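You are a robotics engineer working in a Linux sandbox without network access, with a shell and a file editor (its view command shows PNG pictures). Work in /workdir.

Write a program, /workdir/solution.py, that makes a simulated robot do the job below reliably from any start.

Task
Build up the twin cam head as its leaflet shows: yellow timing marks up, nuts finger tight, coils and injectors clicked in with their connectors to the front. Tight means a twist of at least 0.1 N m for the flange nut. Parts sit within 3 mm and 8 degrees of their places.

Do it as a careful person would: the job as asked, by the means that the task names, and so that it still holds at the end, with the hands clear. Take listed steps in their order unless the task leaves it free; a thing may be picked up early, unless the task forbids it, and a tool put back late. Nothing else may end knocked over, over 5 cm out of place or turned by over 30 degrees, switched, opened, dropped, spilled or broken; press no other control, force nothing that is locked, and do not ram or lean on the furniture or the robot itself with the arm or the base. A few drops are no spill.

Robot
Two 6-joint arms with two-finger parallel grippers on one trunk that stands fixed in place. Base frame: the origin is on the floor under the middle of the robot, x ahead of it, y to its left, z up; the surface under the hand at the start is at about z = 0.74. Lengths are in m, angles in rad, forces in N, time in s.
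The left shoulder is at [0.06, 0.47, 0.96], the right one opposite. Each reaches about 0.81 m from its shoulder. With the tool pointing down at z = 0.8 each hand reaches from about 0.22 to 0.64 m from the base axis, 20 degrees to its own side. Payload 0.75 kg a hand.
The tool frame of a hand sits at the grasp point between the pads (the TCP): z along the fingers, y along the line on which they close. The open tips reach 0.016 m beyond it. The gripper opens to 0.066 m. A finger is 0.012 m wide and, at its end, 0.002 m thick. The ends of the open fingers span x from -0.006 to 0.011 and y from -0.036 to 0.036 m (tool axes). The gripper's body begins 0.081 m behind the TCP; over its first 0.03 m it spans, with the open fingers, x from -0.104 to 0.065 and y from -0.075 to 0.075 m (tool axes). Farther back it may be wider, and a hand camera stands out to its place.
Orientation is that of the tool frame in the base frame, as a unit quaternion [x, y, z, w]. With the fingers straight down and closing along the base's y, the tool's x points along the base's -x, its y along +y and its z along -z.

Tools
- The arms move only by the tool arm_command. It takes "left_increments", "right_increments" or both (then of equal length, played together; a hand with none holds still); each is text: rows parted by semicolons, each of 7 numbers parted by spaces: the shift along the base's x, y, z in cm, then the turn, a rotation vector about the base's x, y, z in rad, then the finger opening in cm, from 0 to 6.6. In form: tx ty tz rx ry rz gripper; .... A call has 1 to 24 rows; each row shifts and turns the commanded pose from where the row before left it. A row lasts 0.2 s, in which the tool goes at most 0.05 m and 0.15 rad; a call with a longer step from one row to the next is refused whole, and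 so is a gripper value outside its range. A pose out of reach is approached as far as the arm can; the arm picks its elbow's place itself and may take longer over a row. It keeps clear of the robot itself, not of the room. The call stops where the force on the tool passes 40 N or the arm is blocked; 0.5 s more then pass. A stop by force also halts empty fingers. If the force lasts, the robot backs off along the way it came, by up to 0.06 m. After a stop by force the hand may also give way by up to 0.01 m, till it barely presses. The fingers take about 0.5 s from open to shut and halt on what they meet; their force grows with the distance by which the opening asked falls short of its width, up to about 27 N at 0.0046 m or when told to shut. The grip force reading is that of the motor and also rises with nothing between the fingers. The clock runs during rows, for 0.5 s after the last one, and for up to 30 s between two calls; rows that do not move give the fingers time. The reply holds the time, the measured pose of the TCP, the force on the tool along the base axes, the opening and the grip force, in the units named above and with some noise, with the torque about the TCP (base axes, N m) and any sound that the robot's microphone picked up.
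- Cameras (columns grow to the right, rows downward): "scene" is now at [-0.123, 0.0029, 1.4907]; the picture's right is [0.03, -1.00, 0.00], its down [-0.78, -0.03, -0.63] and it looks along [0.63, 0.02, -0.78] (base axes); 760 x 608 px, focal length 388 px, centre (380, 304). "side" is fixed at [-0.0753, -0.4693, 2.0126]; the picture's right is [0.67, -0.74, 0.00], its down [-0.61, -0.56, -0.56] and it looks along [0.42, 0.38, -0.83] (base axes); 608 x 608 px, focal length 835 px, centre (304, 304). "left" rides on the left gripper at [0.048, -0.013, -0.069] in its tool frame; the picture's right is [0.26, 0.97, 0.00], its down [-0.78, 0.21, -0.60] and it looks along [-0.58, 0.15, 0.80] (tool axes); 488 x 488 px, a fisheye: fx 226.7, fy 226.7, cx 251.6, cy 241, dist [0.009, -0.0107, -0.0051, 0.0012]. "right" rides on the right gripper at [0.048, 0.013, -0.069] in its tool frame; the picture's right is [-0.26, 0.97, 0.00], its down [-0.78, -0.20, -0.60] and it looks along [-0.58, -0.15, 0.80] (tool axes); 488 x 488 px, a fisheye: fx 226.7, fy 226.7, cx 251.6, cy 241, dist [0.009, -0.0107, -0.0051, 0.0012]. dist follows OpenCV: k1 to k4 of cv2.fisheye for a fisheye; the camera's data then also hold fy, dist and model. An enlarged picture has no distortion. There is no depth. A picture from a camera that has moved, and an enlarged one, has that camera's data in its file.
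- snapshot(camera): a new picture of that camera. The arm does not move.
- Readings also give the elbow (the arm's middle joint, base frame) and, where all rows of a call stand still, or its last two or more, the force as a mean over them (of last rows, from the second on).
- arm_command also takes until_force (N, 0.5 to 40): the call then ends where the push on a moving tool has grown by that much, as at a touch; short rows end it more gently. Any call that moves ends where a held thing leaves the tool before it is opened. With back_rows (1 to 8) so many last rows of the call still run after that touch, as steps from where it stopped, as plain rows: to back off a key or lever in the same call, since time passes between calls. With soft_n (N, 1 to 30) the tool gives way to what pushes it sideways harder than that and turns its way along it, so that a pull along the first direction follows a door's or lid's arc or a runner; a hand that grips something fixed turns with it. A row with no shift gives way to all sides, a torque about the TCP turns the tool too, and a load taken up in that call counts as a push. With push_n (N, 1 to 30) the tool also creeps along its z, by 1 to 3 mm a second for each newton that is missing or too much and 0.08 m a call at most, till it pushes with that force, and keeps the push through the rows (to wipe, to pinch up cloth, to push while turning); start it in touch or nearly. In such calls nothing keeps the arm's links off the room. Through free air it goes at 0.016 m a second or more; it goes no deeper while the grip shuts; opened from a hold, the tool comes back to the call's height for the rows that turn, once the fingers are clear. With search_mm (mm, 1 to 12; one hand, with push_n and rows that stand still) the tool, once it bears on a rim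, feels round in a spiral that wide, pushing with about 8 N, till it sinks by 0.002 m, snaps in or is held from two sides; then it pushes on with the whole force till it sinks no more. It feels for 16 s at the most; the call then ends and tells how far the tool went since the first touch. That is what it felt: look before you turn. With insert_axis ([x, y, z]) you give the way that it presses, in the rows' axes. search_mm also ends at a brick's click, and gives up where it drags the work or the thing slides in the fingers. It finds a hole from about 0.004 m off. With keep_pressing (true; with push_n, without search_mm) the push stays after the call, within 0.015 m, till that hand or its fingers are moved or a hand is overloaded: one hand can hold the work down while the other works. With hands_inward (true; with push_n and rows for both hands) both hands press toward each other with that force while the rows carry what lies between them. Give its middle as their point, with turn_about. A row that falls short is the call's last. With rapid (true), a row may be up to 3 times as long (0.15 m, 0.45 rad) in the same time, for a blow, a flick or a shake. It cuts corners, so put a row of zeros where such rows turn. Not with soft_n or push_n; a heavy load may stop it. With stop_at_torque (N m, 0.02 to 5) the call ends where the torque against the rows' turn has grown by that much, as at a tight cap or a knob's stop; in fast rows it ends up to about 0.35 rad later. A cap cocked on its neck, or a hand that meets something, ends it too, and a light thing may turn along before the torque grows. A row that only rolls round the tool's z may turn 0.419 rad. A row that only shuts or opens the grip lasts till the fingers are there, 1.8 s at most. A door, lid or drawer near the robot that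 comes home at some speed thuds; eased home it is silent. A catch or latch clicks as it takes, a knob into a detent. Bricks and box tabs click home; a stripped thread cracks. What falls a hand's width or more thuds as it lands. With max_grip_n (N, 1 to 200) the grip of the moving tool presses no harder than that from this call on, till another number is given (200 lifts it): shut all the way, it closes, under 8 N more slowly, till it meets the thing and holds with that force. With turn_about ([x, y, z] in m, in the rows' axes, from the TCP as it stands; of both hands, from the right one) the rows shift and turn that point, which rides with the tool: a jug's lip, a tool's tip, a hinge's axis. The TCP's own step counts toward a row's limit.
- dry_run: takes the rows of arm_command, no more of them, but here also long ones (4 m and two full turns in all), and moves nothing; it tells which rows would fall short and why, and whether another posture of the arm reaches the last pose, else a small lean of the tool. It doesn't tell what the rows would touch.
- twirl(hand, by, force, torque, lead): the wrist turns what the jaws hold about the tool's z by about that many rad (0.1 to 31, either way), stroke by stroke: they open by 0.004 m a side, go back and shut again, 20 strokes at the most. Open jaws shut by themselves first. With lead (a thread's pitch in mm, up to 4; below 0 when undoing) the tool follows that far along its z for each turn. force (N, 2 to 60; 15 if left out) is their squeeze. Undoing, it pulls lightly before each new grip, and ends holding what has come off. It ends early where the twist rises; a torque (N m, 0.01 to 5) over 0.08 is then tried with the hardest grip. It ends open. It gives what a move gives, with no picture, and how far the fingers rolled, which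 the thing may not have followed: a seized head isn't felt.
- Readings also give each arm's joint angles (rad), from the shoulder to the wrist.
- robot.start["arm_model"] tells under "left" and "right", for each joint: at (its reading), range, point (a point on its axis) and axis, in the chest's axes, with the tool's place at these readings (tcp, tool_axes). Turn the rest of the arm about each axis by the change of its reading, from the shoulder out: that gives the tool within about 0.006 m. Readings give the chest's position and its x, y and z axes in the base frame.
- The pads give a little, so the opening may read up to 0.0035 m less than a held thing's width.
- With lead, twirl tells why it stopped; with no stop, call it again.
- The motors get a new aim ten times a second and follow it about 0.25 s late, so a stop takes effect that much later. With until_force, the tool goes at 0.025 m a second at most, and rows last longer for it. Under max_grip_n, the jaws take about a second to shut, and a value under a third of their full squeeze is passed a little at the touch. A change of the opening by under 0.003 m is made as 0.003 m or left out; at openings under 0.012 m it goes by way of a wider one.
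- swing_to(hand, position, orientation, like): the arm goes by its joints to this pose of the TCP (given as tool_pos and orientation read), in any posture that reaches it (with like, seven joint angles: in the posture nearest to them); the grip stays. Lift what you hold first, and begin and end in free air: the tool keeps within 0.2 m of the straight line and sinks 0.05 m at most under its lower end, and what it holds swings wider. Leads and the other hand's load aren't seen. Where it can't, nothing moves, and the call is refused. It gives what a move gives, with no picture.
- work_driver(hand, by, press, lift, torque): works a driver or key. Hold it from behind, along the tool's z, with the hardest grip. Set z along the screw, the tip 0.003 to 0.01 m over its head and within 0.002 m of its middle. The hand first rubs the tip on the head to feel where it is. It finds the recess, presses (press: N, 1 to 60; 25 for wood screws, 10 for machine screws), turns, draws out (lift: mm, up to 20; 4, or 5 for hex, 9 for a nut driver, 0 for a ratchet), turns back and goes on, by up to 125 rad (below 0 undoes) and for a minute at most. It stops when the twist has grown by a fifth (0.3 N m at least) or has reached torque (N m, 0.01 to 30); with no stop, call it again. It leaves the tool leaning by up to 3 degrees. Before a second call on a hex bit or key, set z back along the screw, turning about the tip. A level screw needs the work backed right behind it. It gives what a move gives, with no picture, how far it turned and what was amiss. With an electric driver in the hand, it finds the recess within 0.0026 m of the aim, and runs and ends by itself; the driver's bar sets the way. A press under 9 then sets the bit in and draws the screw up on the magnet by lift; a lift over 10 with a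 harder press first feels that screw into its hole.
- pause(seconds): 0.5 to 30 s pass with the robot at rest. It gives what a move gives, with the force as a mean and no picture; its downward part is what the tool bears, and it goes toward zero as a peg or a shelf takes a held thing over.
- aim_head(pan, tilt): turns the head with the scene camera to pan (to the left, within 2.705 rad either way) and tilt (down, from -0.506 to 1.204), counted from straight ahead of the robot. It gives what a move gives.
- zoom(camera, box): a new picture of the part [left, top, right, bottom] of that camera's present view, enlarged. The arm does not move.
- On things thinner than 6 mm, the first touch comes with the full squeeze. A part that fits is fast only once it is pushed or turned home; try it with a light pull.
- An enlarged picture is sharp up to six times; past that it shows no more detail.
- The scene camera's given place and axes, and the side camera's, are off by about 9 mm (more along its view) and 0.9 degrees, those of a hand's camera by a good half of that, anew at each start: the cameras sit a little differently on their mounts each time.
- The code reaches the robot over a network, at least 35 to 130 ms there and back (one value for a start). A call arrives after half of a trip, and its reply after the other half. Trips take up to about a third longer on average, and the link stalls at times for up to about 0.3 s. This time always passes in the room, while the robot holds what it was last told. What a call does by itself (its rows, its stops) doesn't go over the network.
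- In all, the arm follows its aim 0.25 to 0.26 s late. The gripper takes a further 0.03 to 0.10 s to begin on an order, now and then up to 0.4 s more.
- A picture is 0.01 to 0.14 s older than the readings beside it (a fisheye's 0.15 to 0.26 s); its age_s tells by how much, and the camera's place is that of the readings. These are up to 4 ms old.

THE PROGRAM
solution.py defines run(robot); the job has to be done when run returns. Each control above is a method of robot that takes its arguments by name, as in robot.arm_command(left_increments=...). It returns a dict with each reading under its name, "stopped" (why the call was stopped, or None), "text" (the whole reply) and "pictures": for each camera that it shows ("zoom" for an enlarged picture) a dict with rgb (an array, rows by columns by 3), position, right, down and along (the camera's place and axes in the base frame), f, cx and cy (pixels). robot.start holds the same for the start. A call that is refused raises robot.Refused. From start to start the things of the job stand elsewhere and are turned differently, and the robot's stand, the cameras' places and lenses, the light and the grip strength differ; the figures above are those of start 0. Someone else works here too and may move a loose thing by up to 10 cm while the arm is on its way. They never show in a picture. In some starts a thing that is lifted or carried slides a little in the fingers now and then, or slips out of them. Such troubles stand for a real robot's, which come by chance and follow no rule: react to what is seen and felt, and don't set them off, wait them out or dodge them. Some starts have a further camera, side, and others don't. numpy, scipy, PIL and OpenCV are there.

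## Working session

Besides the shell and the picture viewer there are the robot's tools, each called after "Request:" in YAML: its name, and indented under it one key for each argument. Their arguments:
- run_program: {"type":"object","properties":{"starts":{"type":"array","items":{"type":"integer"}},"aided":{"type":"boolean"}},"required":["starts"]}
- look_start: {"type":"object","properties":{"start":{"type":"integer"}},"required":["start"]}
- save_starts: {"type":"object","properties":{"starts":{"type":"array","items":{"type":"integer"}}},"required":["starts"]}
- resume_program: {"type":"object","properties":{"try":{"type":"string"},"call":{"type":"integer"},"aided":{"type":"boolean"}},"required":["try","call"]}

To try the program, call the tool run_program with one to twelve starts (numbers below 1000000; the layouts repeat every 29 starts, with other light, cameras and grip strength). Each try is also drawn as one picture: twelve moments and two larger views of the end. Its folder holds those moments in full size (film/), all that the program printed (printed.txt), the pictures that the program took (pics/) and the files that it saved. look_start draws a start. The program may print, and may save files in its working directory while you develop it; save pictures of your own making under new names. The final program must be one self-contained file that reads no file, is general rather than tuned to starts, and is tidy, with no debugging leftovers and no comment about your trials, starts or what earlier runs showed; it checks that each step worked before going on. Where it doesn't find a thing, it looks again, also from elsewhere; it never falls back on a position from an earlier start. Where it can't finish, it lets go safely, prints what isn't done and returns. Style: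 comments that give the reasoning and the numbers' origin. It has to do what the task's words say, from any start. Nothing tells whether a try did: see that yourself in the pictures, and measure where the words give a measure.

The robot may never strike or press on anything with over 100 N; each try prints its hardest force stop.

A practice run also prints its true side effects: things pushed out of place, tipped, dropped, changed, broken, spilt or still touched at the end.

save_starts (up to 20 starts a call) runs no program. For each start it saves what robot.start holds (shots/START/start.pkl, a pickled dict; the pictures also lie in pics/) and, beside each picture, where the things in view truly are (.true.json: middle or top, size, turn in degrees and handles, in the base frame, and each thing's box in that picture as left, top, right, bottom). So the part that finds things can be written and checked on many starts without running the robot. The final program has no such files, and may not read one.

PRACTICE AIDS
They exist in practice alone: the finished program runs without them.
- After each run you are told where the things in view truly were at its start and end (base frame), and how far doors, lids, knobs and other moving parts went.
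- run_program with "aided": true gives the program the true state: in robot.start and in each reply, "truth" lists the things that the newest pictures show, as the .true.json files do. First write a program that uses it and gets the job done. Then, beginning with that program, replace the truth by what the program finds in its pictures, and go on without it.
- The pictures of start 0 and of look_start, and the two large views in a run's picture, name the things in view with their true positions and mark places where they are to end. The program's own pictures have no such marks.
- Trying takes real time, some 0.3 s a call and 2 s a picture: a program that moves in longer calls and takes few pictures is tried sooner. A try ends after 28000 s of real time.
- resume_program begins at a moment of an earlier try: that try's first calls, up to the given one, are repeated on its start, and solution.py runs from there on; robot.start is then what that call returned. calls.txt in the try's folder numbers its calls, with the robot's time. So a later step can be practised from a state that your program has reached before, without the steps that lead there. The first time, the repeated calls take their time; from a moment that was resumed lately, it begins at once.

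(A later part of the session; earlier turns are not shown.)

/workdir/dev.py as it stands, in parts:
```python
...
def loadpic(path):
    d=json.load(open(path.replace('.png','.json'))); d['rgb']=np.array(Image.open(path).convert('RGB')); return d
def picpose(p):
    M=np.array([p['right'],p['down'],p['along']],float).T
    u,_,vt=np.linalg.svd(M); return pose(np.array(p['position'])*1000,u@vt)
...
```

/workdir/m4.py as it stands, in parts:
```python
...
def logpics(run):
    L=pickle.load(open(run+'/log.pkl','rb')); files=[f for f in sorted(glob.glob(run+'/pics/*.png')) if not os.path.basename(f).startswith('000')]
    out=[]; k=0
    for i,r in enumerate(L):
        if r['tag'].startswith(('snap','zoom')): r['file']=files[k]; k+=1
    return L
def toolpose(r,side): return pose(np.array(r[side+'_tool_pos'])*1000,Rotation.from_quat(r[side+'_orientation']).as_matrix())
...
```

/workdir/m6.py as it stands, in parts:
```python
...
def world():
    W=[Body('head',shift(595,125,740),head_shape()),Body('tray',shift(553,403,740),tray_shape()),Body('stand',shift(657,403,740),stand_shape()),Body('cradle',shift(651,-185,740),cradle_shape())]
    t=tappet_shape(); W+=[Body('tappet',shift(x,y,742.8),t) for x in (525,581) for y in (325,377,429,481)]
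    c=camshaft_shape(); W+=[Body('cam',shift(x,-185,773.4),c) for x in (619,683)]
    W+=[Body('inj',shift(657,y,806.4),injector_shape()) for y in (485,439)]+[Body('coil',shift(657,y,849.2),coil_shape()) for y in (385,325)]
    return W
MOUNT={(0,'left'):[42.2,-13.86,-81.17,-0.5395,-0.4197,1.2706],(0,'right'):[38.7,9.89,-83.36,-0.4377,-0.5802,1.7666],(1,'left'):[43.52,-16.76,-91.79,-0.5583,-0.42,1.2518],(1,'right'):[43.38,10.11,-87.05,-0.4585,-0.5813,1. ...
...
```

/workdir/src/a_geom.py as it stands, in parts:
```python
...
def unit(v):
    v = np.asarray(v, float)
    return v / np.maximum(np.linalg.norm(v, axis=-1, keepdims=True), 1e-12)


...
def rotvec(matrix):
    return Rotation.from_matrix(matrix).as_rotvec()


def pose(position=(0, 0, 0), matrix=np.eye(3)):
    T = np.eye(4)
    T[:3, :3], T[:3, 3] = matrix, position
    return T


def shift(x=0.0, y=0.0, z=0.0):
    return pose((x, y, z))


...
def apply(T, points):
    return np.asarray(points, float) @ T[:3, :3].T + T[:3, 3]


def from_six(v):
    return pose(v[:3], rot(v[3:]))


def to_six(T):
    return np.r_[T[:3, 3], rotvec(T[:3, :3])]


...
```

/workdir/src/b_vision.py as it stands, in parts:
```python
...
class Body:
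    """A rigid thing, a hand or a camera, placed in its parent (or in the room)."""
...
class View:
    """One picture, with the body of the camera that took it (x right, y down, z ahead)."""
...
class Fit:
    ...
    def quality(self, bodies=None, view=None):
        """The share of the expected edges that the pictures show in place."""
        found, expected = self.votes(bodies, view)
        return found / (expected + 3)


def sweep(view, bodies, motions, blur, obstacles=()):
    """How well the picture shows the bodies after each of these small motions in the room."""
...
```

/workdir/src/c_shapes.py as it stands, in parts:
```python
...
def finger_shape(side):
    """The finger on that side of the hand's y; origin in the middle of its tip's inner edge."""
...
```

View /workdir/tmp/a.png

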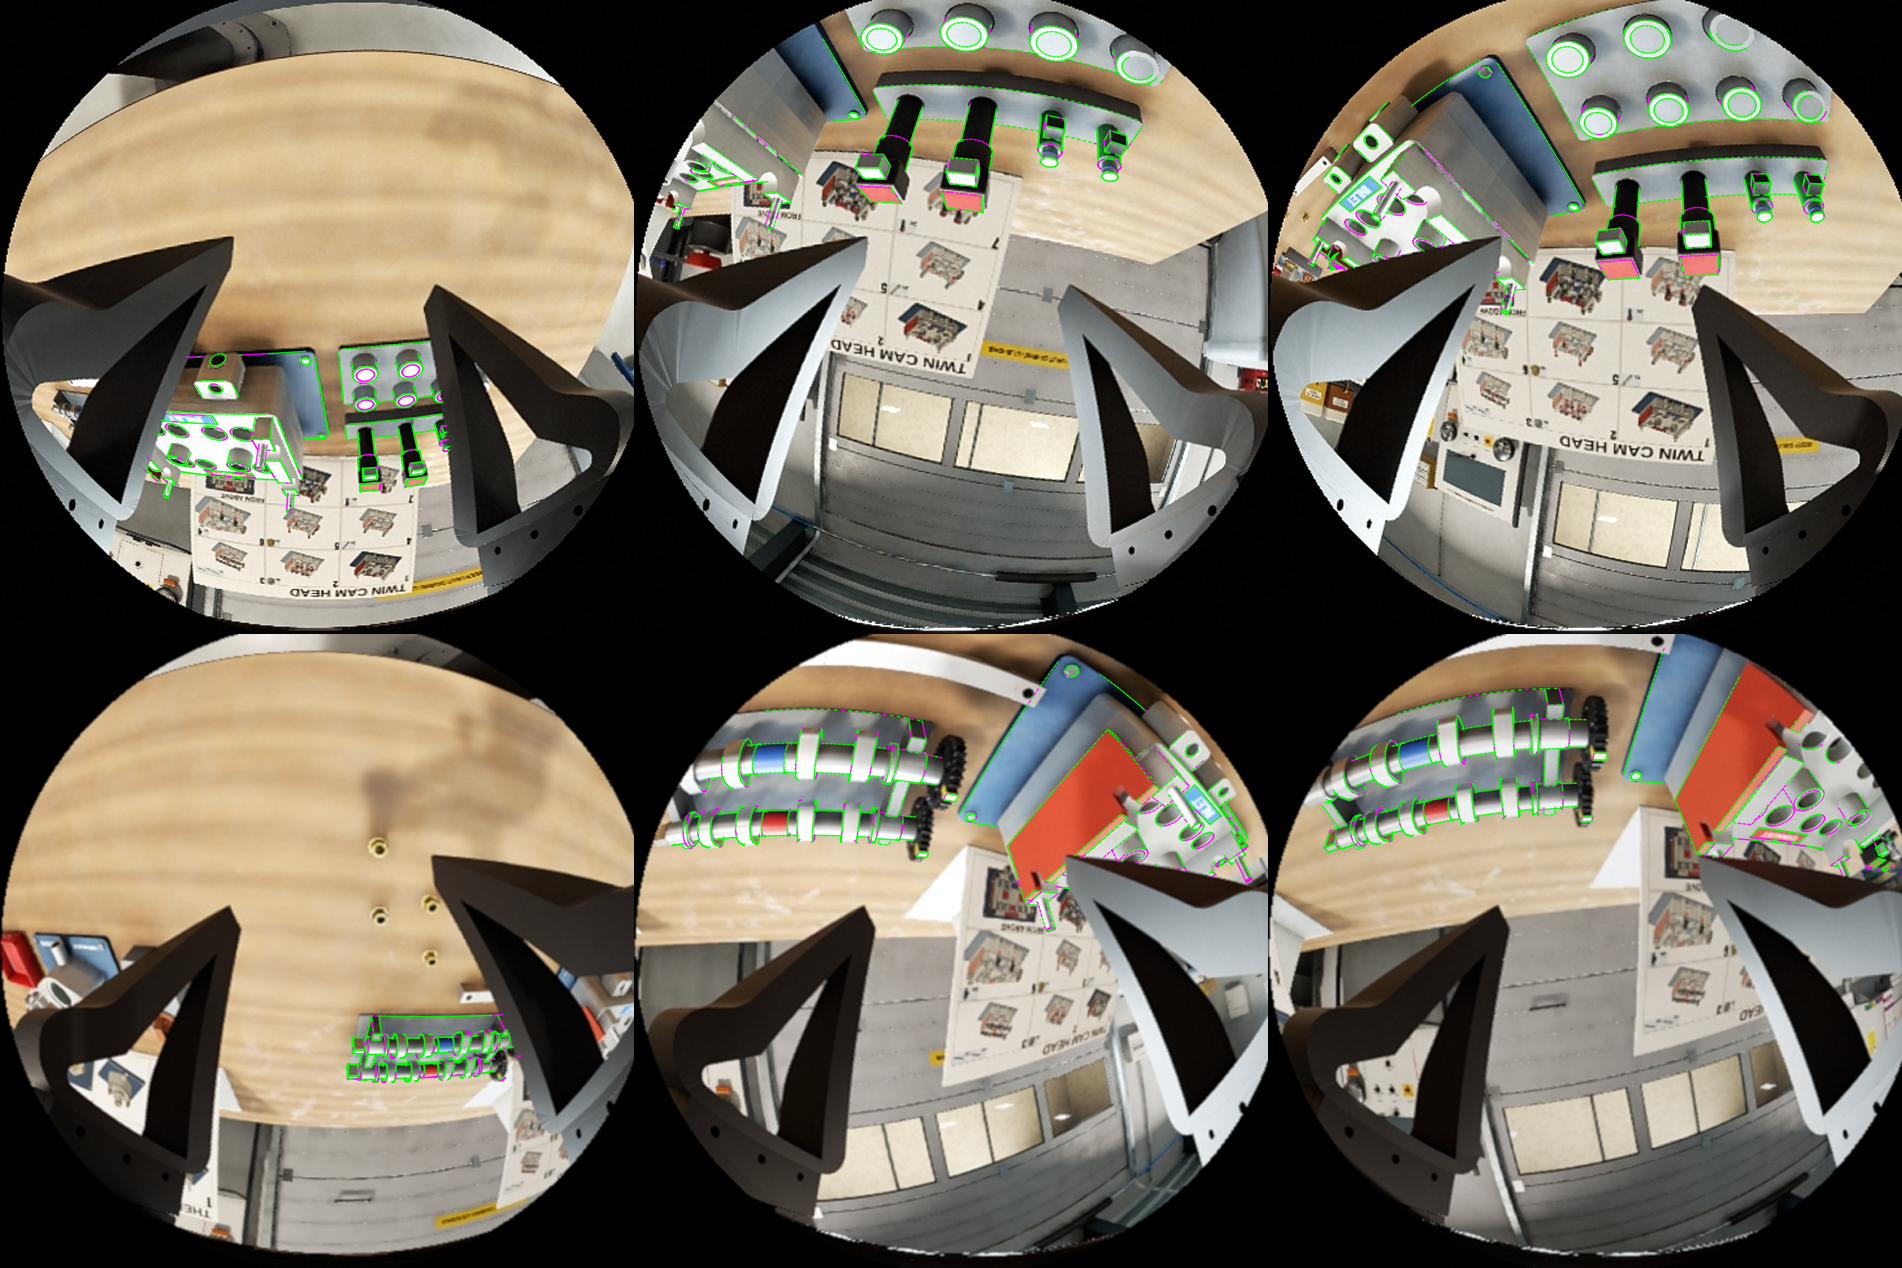

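```bash
cd /workdir; cat > m7.py <<'EOF'
from dev import *
from m4 import toolpose
out=pickle.load(open('tmp/cal.pkl','rb'))
for key in [(0,'left'),(2,'left'),(0,'right')]:
    st,side=key; print(key)
    for i,r in enumerate(out[key][:24]):
        if r['q']<0.6 and i!=19: continue
        T=toolpose(r['r'],side); tip=T@shift(5.5,0,15.5); H=r['hand']
        print(i,'%.2f'%r['q'],'tcp',T[:3,3].round(0),'dpos',H[:3,3]-tip[:3,3],'drot',rotvec(H[:3,:3]@T[:3,:3].T)/DEG,'q',np.round(r['r'][side+'_joint angles'],2)[[0,1,3,4,5,6]],'sd',r['sd'][:3].max().round(2))
EOF
python3 m7.py
```

```text
(0, 'left')
0 0.79 tcp [326. 303. 923.] dpos [ 0.51 -1.01 -0.2 ] drot [-1.15  0.6   0.36] q [ 0.57 -0.02  2.08 -0.02  1.11  0.23] sd 0.82
1 0.85 tcp [561. 400. 932.] dpos [-0.92  8.85 -0.07] drot [0.2  0.95 1.65] q [ 0.09  0.19  2.06  1.72  0.14 -1.85] sd 0.35
2 0.86 tcp [560. 400. 928.] dpos [-0.85  8.39 -0.11] drot [0.24 0.95 1.53] q [ 0.09  0.2   2.06  1.68  0.14 -1.82] sd 0.33
3 0.80 tcp [562. 400. 926.] dpos [-0.72  8.67  0.05] drot [0.33 0.91 1.62] q [ 0.08  0.21  2.05  1.66  0.14 -1.79] sd 0.33
4 0.86 tcp [562. 400. 926.] dpos [-1.05  8.75 -0.15] drot [0.23 0.88 1.53] q [ 0.08  0.21  2.06  1.71  0.14 -1.84] sd 0.32
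5 0.86 tcp [556. 401. 922.] dpos [-1.32  8.59 -0.47] drot [0.26 0.94 1.51] q [ 0.08  0.2   2.08  1.77  0.14 -1.89] sd 0.31
6 0.86 tcp [555. 407. 922.] dpos [-0.96  8.51 -0.24] drot [0.27 1.02 1.59] q [ 0.06  0.2   2.08  1.74  0.16 -1.89] sd 0.32
7 0.85 tcp [555. 404. 922.] dpos [-1.5   8.38 -0.35] drot [0.29 0.97 1.58] q [ 0.08  0.2   2.08  1.76  0.15 -1.89] sd 0.32
8 0.85 tcp [554. 398. 922.] dpos [-1.34  8.55 -0.59] drot [0.32 0.95 1.52] q [ 0.09  0.2   2.08  1.82  0.13 -1.93] sd 0.31
9 0.85 tcp [552. 398. 926.] dpos [-0.98  8.37  0.03] drot [0.33 0.71 1.54] q [ 0.09  0.18  2.08  1.62  0.13 -1.74] sd 0.31
10 0.86 tcp [543. 359. 933.] dpos [1.95 1.78 2.4 ] drot [-0.61 -0.43  0.83] q [ 0.13  0.24  1.79  0.4   0.63 -0.72] sd 0.25
11 0.85 tcp [546. 358. 933.] dpos [1.77 1.93 2.29] drot [-0.49 -0.55  0.73] q [ 0.13  0.25  1.78  0.39  0.64 -0.72] sd 0.25
12 0.85 tcp [548. 358. 932.] dpos [1.9  2.12 2.39] drot [-0.52 -0.52  0.68] q [ 0.13  0.26  1.77  0.39  0.64 -0.72] sd 0.24
13 0.85 tcp [547. 358. 930.] dpos [2.09 2.02 2.41] drot [-0.45 -0.53  0.77] q [ 0.13  0.26  1.77  0.39  0.64 -0.72] sd 0.24
14 0.87 tcp [542. 359. 928.] dpos [2.21 1.89 2.43] drot [-0.57 -0.5   0.79] q [ 0.13  0.25  1.79  0.39  0.63 -0.72] sd 0.25
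15 0.85 tcp [541. 361. 928.] dpos [2.14 1.82 2.26] drot [-0.49 -0.38  0.77] q [ 0.13  0.25  1.8   0.4   0.63 -0.74] sd 0.25
16 0.86 tcp [541. 358. 928.] dpos [2.   1.59 2.42] drot [-0.44 -0.4   0.86] q [ 0.14  0.25  1.8   0.4   0.63 -0.72] sd 0.25
17 0.86 tcp [540. 352. 928.] dpos [1.97 1.75 2.34] drot [-0.51 -0.47  0.8 ] q [ 0.15  0.25  1.8   0.39  0.63 -0.7 ] sd 0.24
18 0.84 tcp [537. 353. 930.] dpos [0.62 1.49 2.66] drot [-0.27 -0.51  0.57] q [ 0.15  0.24  1.8   0.38  0.65 -0.69] sd 0.27
19 0.19 tcp [594. 252. 925.] dpos [ 8.76 26.59 27.53] drot [ 1.32 -4.67  0.6 ] q [ 0.34  0.41  1.66  0.43  0.32 -0.55] sd 0.49
(2, 'left')
6 0.81 tcp [554. 405. 922.] dpos [ -8.35 -29.65  -5.19] drot [ 4.89  0.55 -5.93] q [ 0.05  0.2   2.08  1.71  0.2  -1.85] sd 0.28
7 0.79 tcp [554. 404. 922.] dpos [ -7.93 -30.4   -4.75] drot [ 5.12  0.7  -5.77] q [ 0.06  0.2   2.09  1.73  0.19 -1.86] sd 0.3
8 0.79 tcp [553. 398. 922.] dpos [ -8.13 -30.09  -4.58] drot [ 5.02  0.43 -5.82] q [ 0.08  0.2   2.09  1.75  0.18 -1.87] sd 0.29
9 0.78 tcp [552. 398. 926.] dpos [ -7.78 -29.66  -4.53] drot [ 5.05  0.34 -5.82] q [ 0.08  0.19  2.09  1.66  0.18 -1.78] sd 0.29
10 0.82 tcp [543. 358. 932.] dpos [ -4.68 -12.7   -6.3 ] drot [ 7.15 -0.44 -3.22] q [ 0.12  0.25  1.79  0.44  0.65 -0.77] sd 0.28
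11 0.84 tcp [545. 358. 932.] dpos [ -4.45 -12.45  -6.3 ] drot [ 7.18 -0.39 -3.27] q [ 0.12  0.26  1.78  0.44  0.65 -0.77] sd 0.27
12 0.84 tcp [548. 357. 932.] dpos [ -4.74 -12.8   -6.16] drot [ 7.18 -0.43 -3.27] q [ 0.12  0.26  1.76  0.44  0.66 -0.76] sd 0.27
13 0.83 tcp [546. 358. 929.] dpos [ -4.62 -12.59  -6.33] drot [ 7.27 -0.51 -3.33] q [ 0.12  0.26  1.78  0.44  0.65 -0.76] sd 0.26
14 0.83 tcp [540. 359. 926.] dpos [ -4.31 -12.5   -5.9 ] drot [ 7.2  -0.33 -3.44] q [ 0.12  0.25  1.8   0.44  0.64 -0.76] sd 0.27
15 0.83 tcp [540. 359. 927.] dpos [ -4.7  -12.43  -6.21] drot [ 7.14 -0.33 -3.42] q [ 0.12  0.25  1.8   0.46  0.65 -0.78] sd 0.27
16 0.83 tcp [539. 358. 927.] dpos [ -4.38 -12.36  -6.08] drot [ 7.1  -0.38 -3.4 ] q [ 0.12  0.25  1.8   0.45  0.64 -0.77] sd 0.27
17 0.83 tcp [538. 352. 927.] dpos [ -4.44 -12.45  -6.02] drot [ 7.06 -0.59 -3.4 ] q [ 0.14  0.25  1.8   0.44  0.64 -0.75] sd 0.27
18 0.83 tcp [536. 353. 930.] dpos [ -4.23 -11.82  -6.04] drot [ 7.18 -0.5  -3.36] q [ 0.14  0.24  1.8   0.43  0.66 -0.74] sd 0.28
19 0.70 tcp [595. 252. 928.] dpos [ -8.29 -23.35  -5.01] drot [ 5.88 -1.57 -4.15] q [ 0.33  0.41  1.66  0.52  0.34 -0.64] sd 0.16
20 0.71 tcp [598. 251. 928.] dpos [ -8.03 -23.73  -4.88] drot [ 5.89 -1.55 -4.03] q [ 0.33  0.42  1.64  0.52  0.34 -0.64] sd 0.16
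21 0.70 tcp [601. 250. 928.] dpos [ -8.42 -23.63  -4.84] drot [ 5.94 -1.54 -4.13] q [ 0.33  0.43  1.63  0.51  0.34 -0.64] sd 0.16
22 0.69 tcp [598. 251. 923.] dpos [ -8.62 -23.63  -4.64] drot [ 5.88 -1.59 -4.17] q [ 0.33  0.43  1.64  0.52  0.34 -0.64] sd 0.16
23 0.65 tcp [593. 252. 919.] dpos [-11.29 -23.99  -4.14] drot [ 6.   -1.23 -4.28] q [ 0.33  0.42  1.67  0.52  0.32 -0.64] sd 0.16
(0, 'right')
0 0.77 tcp [ 360. -349.  925.] dpos [ 0.71 -0.29  3.16] drot [-1.79  1.09 -1.81] q [ 0.37 -0.01  2.05  0.02  1.1   0.01] sd 2.52
1 0.76 tcp [ 480. -112.  927.] dpos [-0.57  4.19 -0.79] drot [-0.52  1.63 -1.35] q [ 0.66  0.39  1.61  0.25  0.57 -0.37] sd 0.37
2 0.81 tcp [ 568. -102.  924.] dpos [ 0.06  3.56 -1.24] drot [-0.39  1.32 -1.59] q [ 0.62  0.61  1.27  0.05  0.61 -0.06] sd 0.22
3 0.75 tcp [ 435. -129.  899.] dpos [ 1.52  1.77 -0.46] drot [-1.57  0.38 -2.17] q [ 0.73  0.54  1.34  0.02  1.19 -0.02] sd 0.47
4 0.80 tcp [ 573. -177.  921.] dpos [ 1.52  2.17 -0.36] drot [-0.47  0.9  -1.99] q [ 0.55  0.56  1.31 -0.12  0.79  0.26] sd 0.4
5 0.83 tcp [ 610. -154.  907.] dpos [ 1.89  2.86 -0.34] drot [ 0.06  1.02 -1.75] q [ 0.56  0.63  1.31 -0.3   0.51  0.44] sd 0.28
6 0.81 tcp [ 561. -202.  911.] dpos [ 0.8   2.29 -0.6 ] drot [-1.34  1.09 -2.06] q [ 0.46  0.64  1.14  0.09  1.12 -0.23] sd 0.44
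7 0.77 tcp [494.  -9. 934.] dpos [-0.27  2.77 -0.83] drot [-0.48  1.43 -1.54] q [ 0.8   0.61  1.23  0.05  0.64 -0.07] sd 0.21
8 0.72 tcp [ 476. -152.  916.] dpos [ 0.88  1.85 -0.38] drot [-1.66  0.67 -2.19] q [ 0.63  0.56  1.25  0.07  1.22 -0.29] sd 0.41
9 0.83 tcp [ 565. -159.  917.] dpos [ 1.2   2.34 -0.72] drot [-0.8   1.11 -1.99] q [ 0.55  0.6   1.22 -0.01  0.88  0.06] sd 0.3
10 0.83 tcp [ 520. -247.  909.] dpos [1.78 3.49 0.1 ] drot [ 0.05  1.3  -1.57] q [ 0.48  0.26  1.94 -0.39  0.21  0.48] sd 0.47
11 0.79 tcp [ 568. -144.  902.] dpos [2.1  2.68 0.53] drot [ 0.01  0.8  -1.77] q [ 0.64  0.55  1.48 -0.46  0.45  0.64] sd 0.27
12 0.76 tcp [476.  -3. 935.] dpos [-0.8   3.25 -0.64] drot [-0.53  1.54 -1.31] q [ 0.82  0.56  1.33  0.14  0.54 -0.17] sd 0.22
13 0.81 tcp [578. -96. 934.] dpos [ 1.07  2.23 -0.43] drot [ 0.05  0.68 -1.93] q [ 0.68  0.63  1.21 -0.3   0.64  0.47] sd 0.25
14 0.83 tcp [ 503. -157.  912.] dpos [ 1.21  1.52 -0.04] drot [-1.62  0.54 -2.37] q [0.61 0.65 1.09 0.   1.31 0.14] sd 0.62
15 0.79 tcp [ 528. -151.  913.] dpos [-0.17  3.69 -0.67] drot [-0.9   1.47 -1.62] q [ 0.55  0.5   1.44  0.2   0.75 -0.35] sd 0.39
16 0.79 tcp [ 563. -103.  936.] dpos [ 0.82  2.82 -1.18] drot [-0.07  0.88 -1.84] q [ 0.66  0.57  1.31 -0.14  0.6   0.24] sd 0.22
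```

```bash
cd /workdir; cat > m8.py <<'EOF'
from dev import *
from m4 import logpics,toolpose
from m6 import world,MOUNT
J6=[0,1,3,4,5,6]
class Kin:
    def __init__(s,start,side):
        m=start['arm_model'][side]; chest=np.array([0,0,960.])
        s.at=np.array(m['at'])[J6]; s.pt=np.array(m['point'])[J6]*1000+chest; s.ax=unit(np.array(m['axis'])[J6])
        u,_,vt=np.linalg.svd(np.array(m['tool_axes']).T); s.T0=pose(np.array(m['tcp'])*1000+chest,u@vt)
    def chain(s,q):
        T=np.eye(4); pts=[];axs=[]
        for j in range(6):
            pts.append(apply(T,s.pt[j])); axs.append(T[:3,:3]@s.ax[j])
            R=rot(s.ax[j]*(q[j]-s.at[j])); T=T@pose(s.pt[j]-R@s.pt[j],R)
        return T@s.T0,np.array(pts),np.array(axs)
    def torque(s,q):
        T,p,a=s.chain(q); ms=[((p[1]+p[2])/2,0.8,1),((p[2]+p[4])/2,0.9,2),(apply(T,(-15,0,-120)),0.7,5)]
        return np.array([sum(m*a[j]@np.cross(c-p[j],-Z)*9.81e-3 for c,m,k in ms if k>=j) for j in range(6)])
def predict(k,x,q,Tread,dirs):
    tau=k.torque(q)
    dq=x[:6]+x[18:24]*tau+x[24:30]*dirs+x[30:36]*np.sin(q)+x[36:42]*np.cos(q)+x[42:48]*np.tanh(tau/np.array([1,.3,.3,.1,.1,.05]))
    return shift(550,0,850)@from_six(x[6:12])@shift(-550,0,-850)@k.chain(q+dq)[0]@inv(k.chain(q)[0])@Tread@shift(5.5,0,15.5)@from_six(x[12:18])
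SIG=np.r_[[.01,.02,.03,.05,.05,.05],[3,3,3,.003,.003,.003],[5,5,5,.02,.02,.02],[0,.003,.003,.01,.01,.01],[.002]*6,[.005]*12,[.003]*6]+1e-7
def jac(f,x,eps):
    y=f(x); return y,np.array([(f(x+eps[i]*np.eye(len(x))[i])-y)/eps[i] for i in range(len(x))]).T
def solve(k,data,x,SIG=SIG,it=1):
    for _ in range(it):
        H=np.diag(1/SIG**2); g=-x/SIG**2; res=[]
        for q,Tr,dirs,Hd,C in data:
            y,J=jac(lambda x:to_six(inv(Hd)@predict(k,x,q,Tr,dirs)),x,SIG*1e-3)
            W=np.linalg.inv(C*0.3+np.diag([.15**2]*3+[.001**2]*3)); H+=J.T@W@J; g-=J.T@W@y; res.append(y)
        x=x+np.linalg.solve(H,g)
    return x,np.linalg.inv(H)
if __name__=='__main__':
  W=world(); out={}
  for st in (0,1,2):
    L=logpics('runs/005_start%d'%st)
    for side in ('left','right'):
        k=Kin(L[0],side); M=from_six(np.array(MOUNT[st,side])); hand=Body('hand',np.eye(4)); cam=Body('cam',M,parent=hand)
        fing=[Body('f',shift(0,s*33,0),finger_shape(s),hand) for s in (-1,1)]
        N0=inv(toolpose(L[0],side))@picpose(L[0]['pictures'][side])
        x=np.zeros(len(SIG)); P=np.diag(SIG**2); data=[]; qs=[]; qprev=k.at; dirs=np.zeros(6); fk=[]
        for r in L:
            if r['tag']=='move':
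                last=r; q=np.array(r[side+'_joint angles'])[J6]; dirs=np.clip(dirs+(q-qprev)/0.003,-1,1); qprev=q
                fk.append(to_six(inv(k.chain(q)[0])@toolpose(r,side)))
            if r['tag']=='snap '+side and last[side+'_gripper_width']>0.06:
                pic=loadpic(r['file']); Tr=picpose(pic)@inv(N0); v=View(pic,cam)
                H0=predict(k,x,q,Tr,dirs); y,J=jac(lambda x:to_six(inv(H0)@predict(k,x,q,Tr,dirs)),x,SIG*1e-3)
                C=J@P@J.T; hand.T=H0; best=None
                rng=np.random.default_rng(0)
                for blur,sc,n in ((5,1,3000),(3,.4,1500),(2,.15,800)):
                    ds=rng.multivariate_normal(np.zeros(6),C*sc**2,n); ds[0]=0
                    Hs=[hand.T@from_six(d) for d in ds]; s=sweep(v,W,[hand.T@inv(h) for h in Hs],blur,fing); hand.T=Hs[np.argmax(s)]
                f=Fit([v],W,{hand:[10,10,10,.05,.05,.05]},fing,doubts=(5,4,3,2,1.5,1,1)); qs.append(f.quality())
                if f.quality()>0.6:
                    data.append((q,Tr,dirs,hand.T.copy(),f.covariance[hand]))
                    S=C+f.covariance[hand]+np.diag([.3**2]*3+[.002**2]*3); K=P@J.T@np.linalg.inv(S); x=x+K@to_six(inv(H0)@hand.T); P=P-K@J@P
        print(st,side,np.round(qs,2).tolist(),'fk',np.std(fk,0)); out[st,side]=(k.__dict__,data)
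  pickle.dump(out,open('tmp/cal2.pkl','wb'))
EOF
time python3 m8.py
```

```text
0 left [0.78, 0.85, 0.86, 0.79, 0.86, 0.86, 0.86, 0.85, 0.85, 0.86, 0.86, 0.85, 0.85, 0.85, 0.87, 0.85, 0.86, 0.86, 0.86, 0.79, 0.78, 0.79, 0.79, 0.77, 0.77, 0.78, 0.78, 0.78, 0.8, 0.8, 0.86, 0.77, 0.85, 0.89, 0.84, 0.83, 0.77, 0.79, 0.79, 0.81, 0.8, 0.8, 0.86, 0.82, 0.79, 0.82, 0.76, 0.79, 0.78, 0.89, 0.78] fk [0.28 0.3  0.27 0.   0.   0.  ]
0 right [0.77, 0.76, 0.81, 0.75, 0.8, 0.83, 0.81, 0.77, 0.72, 0.83, 0.82, 0.79, 0.76, 0.81, 0.83, 0.79, 0.79] fk [0.19 0.19 0.18 0.   0.   0.  ]
1 left [0.8, 0.85, 0.84, 0.85, 0.84, 0.84, 0.83, 0.84, 0.83, 0.83, 0.84, 0.84, 0.84, 0.84, 0.82, 0.83, 0.84, 0.83, 0.82, 0.75, 0.75, 0.75, 0.75, 0.75, 0.75, 0.74, 0.73, 0.74, 0.78, 0.76, 0.83, 0.72, 0.83, 0.88, 0.82, 0.81, 0.8, 0.76, 0.77, 0.81, 0.81, 0.78, 0.8, 0.77, 0.77, 0.81, 0.79, 0.77, 0.81, 0.86, 0.79] fk [0.31 0.26 0.21 0.   0.   0.  ]
1 right [0.73, 0.75, 0.79, 0.72, 0.76, 0.77, 0.79, 0.77, 0.73, 0.77, 0.77, 0.78, 0.77, 0.76, 0.74, 0.78, 0.77] fk [0.18 0.24 0.24 0.   0.   0.  ]
2 left [0.75, 0.79, 0.78, 0.77, 0.79, 0.78, 0.81, 0.78, 0.79, 0.78, 0.82, 0.84, 0.83, 0.83, 0.83, 0.83, 0.83, 0.83, 0.83, 0.69, 0.71, 0.7, 0.69, 0.69, 0.69, 0.68, 0.69, 0.68, 0.71, 0.65, 0.78, 0.7, 0.78, 0.86, 0.79, 0.76, 0.23, 0.74, 0.71, 0.8, 0.76, 0.7, 0.85, 0.74, 0.7, 0.73, 0.74, 0.7, 0.76, 0.82, 0.74] fk [0.35 0.29 0.23 0.   0.   0.  ]
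2 right [0.74, 0.77, 0.8, 0.73, 0.76, 0.77, 0.81, 0.77, 0.73, 0.78, 0.78, 0.77, 0.77, 0.77, 0.78, 0.79, 0.78] fk [0.23 0.18 0.26 0.   0.   0.  ]
real	2m3.113s
user	1m54.176s
sys	0m7.206s
```

```bash
cd /workdir; cat > m9.py <<'EOF'
from m8 import *
out=pickle.load(open('tmp/cal2.pkl','rb'))
np.set_printoptions(precision=2)
groups=dict(joint=range(6),base=range(6,12),tool=range(12,18),sag=range(18,24),dirs=range(24,30),harm=range(30,42),play=range(42,48))
for key in [(0,'left'),(1,'left'),(2,'left'),(2,'right')]:
    k=Kin.__new__(Kin); k.__dict__,data=out[key]
    x,P=solve(k,data,np.zeros(len(SIG)),it=3)
    print(key)
    for g,i in groups.items():
        i=list(i); sc=np.array([1 if SIG[j]>1 else 1/DEG for j in i]); print('  ',g,x[i]*sc,'+-',np.sqrt(np.diag(P))[i]*sc)
    ys=[];Js=[];Ws=[]
    for q,Tr,dirs,Hd,C in data:
        y,J=jac(lambda x:to_six(inv(Hd)@predict(k,x,q,Tr,dirs)),x,SIG*1e-3); ys.append(y-J@x); Js.append(J); Ws.append(np.linalg.inv(C*0.3+np.diag([.15**2]*3+[.001**2]*3)))
    for drop in [(),('dirs',),('harm',),('play',),('sag',),('dirs','harm','play'),('dirs','harm','play','sag')]:
        S=SIG.copy()
        for g in drop: S[list(groups[g])]=1e-9
        H=np.diag(1/S**2)+sum(J.T@W@J for J,W in zip(Js,Ws)); g=-sum(J.T@W@y for J,W,y in zip(Js,Ws,ys))
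        loo=np.array([y+J@np.linalg.solve(H-J.T@W@J,g+J.T@W@y) for J,W,y in zip(Js,Ws,ys)])[1:]
        print('   drop',drop,'loo rms mm',np.sqrt((loo[:,:3]**2).mean(0)),'deg',np.sqrt((loo[:,3:]**2).mean(0))/DEG,'max',np.abs(loo[:,:3]).max().round(1))
EOF
time python3 m9.py
```

```text
(0, 'left')
   joint [-0.49  0.26 -0.63  1.29 -1.15 -0.56] +- [0.18 0.33 0.36 0.08 0.13 1.  ]
   base [-1.85  2.11  3.64  0.02 -0.32  0.03] +- [1.19 1.2  0.9  0.03 0.05 0.14]
   tool [-1.12  0.17  0.9   0.02  0.65  0.05] +- [0.24 0.17 0.24 0.02 0.09 1.  ]
   sag [ 0.   -0.01  0.23 -1.21 -0.41 -0.14] +- [0.   0.04 0.09 0.37 0.16 0.57]
   dirs [ 0.01  0.   -0.   -0.   -0.01  0.04] +- [0.   0.   0.   0.01 0.01 0.01]
   harm [-0.09  0.15 -0.01 -0.01  0.01  0.07  0.22  0.07 -0.25 -0.04  0.03 -0.09] +- [0.07 0.24 0.09 0.07 0.09 0.06 0.11 0.16 0.07 0.08 0.12 0.07]
   play [ 0.    0.01 -0.01  0.04  0.07 -0.25] +- [0.17 0.17 0.17 0.05 0.05 0.16]
   drop () loo rms mm [0.21 0.18 0.16] deg [0.07 0.08 0.19] max 0.6
   drop ('dirs',) loo rms mm [0.21 0.18 0.16] deg [0.07 0.08 0.19] max 0.7
   drop ('harm',) loo rms mm [0.21 0.22 0.19] deg [0.08 0.09 0.19] max 0.6
   drop ('play',) loo rms mm [0.2  0.19 0.17] deg [0.07 0.08 0.19] max 0.6
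   drop ('sag',) loo rms mm [0.21 0.19 0.17] deg [0.07 0.08 0.19] max 0.6
   drop ('dirs', 'harm', 'play') loo rms mm [0.21 0.21 0.19] deg [0.08 0.08 0.18] max 0.7
   drop ('dirs', 'harm', 'play', 'sag') loo rms mm [0.2  0.21 0.19] deg [0.08 0.09 0.18] max 0.7
(1, 'left')
   joint [-0.09 -0.32 -0.94 -0.29  0.77  1.54] +- [0.18 0.33 0.36 0.07 0.14 1.  ]
   base [-1.    1.37 -3.89  0.06  0.47 -0.  ] +- [1.2  1.2  0.91 0.03 0.06 0.14]
   tool [-1.28 -0.18  1.02 -0.02  0.33 -0.63] +- [0.25 0.17 0.24 0.02 0.09 1.  ]
   sag [ 0.   -0.02  0.11 -0.33 -0.42 -0.05] +- [0.   0.04 0.09 0.33 0.17 0.57]
   dirs [ 0.   -0.   -0.    0.01 -0.01  0.03] +- [0.   0.   0.   0.01 0.01 0.01]
   harm [ 0.    0.16  0.09  0.01 -0.28  0.08  0.32  0.23 -0.06  0.05 -0.28 -0.09] +- [0.07 0.24 0.09 0.07 0.09 0.06 0.12 0.16 0.07 0.08 0.13 0.07]
   play [ 0.   -0.01 -0.01  0.01  0.13 -0.09] +- [0.17 0.17 0.17 0.05 0.04 0.16]
   drop () loo rms mm [0.25 0.27 0.19] deg [0.07 0.09 0.08] max 1.0
   drop ('dirs',) loo rms mm [0.24 0.25 0.19] deg [0.07 0.09 0.08] max 0.9
   drop ('harm',) loo rms mm [0.27 0.26 0.2 ] deg [0.07 0.1  0.08] max 1.0
   drop ('play',) loo rms mm [0.25 0.27 0.2 ] deg [0.07 0.09 0.08] max 1.0
   drop ('sag',) loo rms mm [0.25 0.26 0.2 ] deg [0.07 0.09 0.08] max 1.0
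   drop ('dirs', 'harm', 'play') loo rms mm [0.27 0.25 0.21] deg [0.07 0.1  0.08] max 1.0
   drop ('dirs', 'harm', 'play', 'sag') loo rms mm [0.26 0.26 0.2 ] deg [0.06 0.1  0.08] max 1.0
(2, 'left')
   joint [ 2.75 -0.17 -0.87 -8.85 -1.15  2.05] +- [0.18 0.33 0.36 0.08 0.15 1.  ]
   base [-0.86 -6.04 -5.26  0.68 -0.25 -0.05] +- [1.2  1.21 0.92 0.03 0.06 0.14]
   tool [-0.85 -0.36 -0.79 -0.1   0.46 -1.71] +- [0.23 0.18 0.24 0.03 0.08 1.  ]
   sag [ 0.    0.06  0.14 -0.54 -0.45 -0.  ] +- [0.   0.04 0.09 0.34 0.16 0.57]
   dirs [ 0.02  0.    0.    0.02 -0.01  0.01] +- [0.   0.   0.   0.01 0.01 0.01]
   harm [-0.31 -0.07  0.25  0.21  0.63  0.16  0.18  0.04 -0.25 -0.05  0.45  0.09] +- [0.07 0.24 0.1  0.07 0.1  0.06 0.12 0.16 0.07 0.08 0.14 0.07]
   play [ 0.   -0.   -0.01 -0.08 -0.04 -0.  ] +- [0.17 0.17 0.17 0.05 0.04 0.16]
   drop () loo rms mm [0.32 0.74 0.24] deg [0.1 0.1 0.1] max 4.6
   drop ('dirs',) loo rms mm [0.29 0.72 0.23] deg [0.1  0.09 0.1 ] max 4.7
   drop ('harm',) loo rms mm [0.35 0.77 0.21] deg [0.1  0.1  0.11] max 4.8
   drop ('play',) loo rms mm [0.31 0.74 0.24] deg [0.1  0.09 0.1 ] max 4.6
   drop ('sag',) loo rms mm [0.3  0.74 0.25] deg [0.1 0.1 0.1] max 4.6
   drop ('dirs', 'harm', 'play') loo rms mm [0.32 0.74 0.22] deg [0.09 0.1  0.11] max 4.8
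   drop ('dirs', 'harm', 'play', 'sag') loo rms mm [0.33 0.73 0.22] deg [0.09 0.09 0.11] max 4.7
(2, 'right')
   joint [ 0.17  0.04 -0.76 -0.34 -0.35 -0.62] +- [0.27 0.5  0.5  0.27 0.29 1.08]
   base [-5.22 -1.36 -3.84 -0.09  0.49 -0.09] +- [1.36 1.36 1.85 0.08 0.09 0.14]
   tool [-1.55  1.14 -1.45 -0.04  0.47 -0.24] +- [0.48 0.34 0.47 0.05 0.17 1.06]
   sag [ 0.    0.03 -0.03 -0.17 -0.65  0.  ] +- [0.   0.05 0.11 0.53 0.38 0.57]
   dirs [ 0.    0.   -0.01  0.01 -0.01 -0.01] +- [0.01 0.01 0.02 0.02 0.01 0.02]
   harm [-0.14  0.07 -0.16 -0.02  0.12  0.03  0.13  0.09 -0.28 -0.08  0.01 -0.16] +- [0.16 0.26 0.18 0.19 0.18 0.13 0.2  0.24 0.12 0.27 0.19 0.24]
   play [ 0.    0.   -0.01 -0.07 -0.08  0.  ] +- [0.17 0.17 0.17 0.09 0.16 0.17]
   drop () loo rms mm [0.49 0.34 0.26] deg [0.11 0.13 0.05] max 1.2
   drop ('dirs',) loo rms mm [0.5  0.29 0.27] deg [0.1  0.13 0.05] max 1.3
   drop ('harm',) loo rms mm [0.46 0.33 0.28] deg [0.1  0.14 0.05] max 1.0
   drop ('play',) loo rms mm [0.49 0.34 0.25] deg [0.11 0.13 0.05] max 1.1
   drop ('sag',) loo rms mm [0.48 0.32 0.26] deg [0.11 0.14 0.05] max 1.1
   drop ('dirs', 'harm', 'play') loo rms mm [0.46 0.29 0.31] deg [0.09 0.13 0.05] max 1.1
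   drop ('dirs', 'harm', 'play', 'sag') loo rms mm [0.46 0.27 0.31] deg [0.09 0.15 0.05] max 1.0
real	0m18.135s
user	0m18.007s
sys	0m0.118s
```

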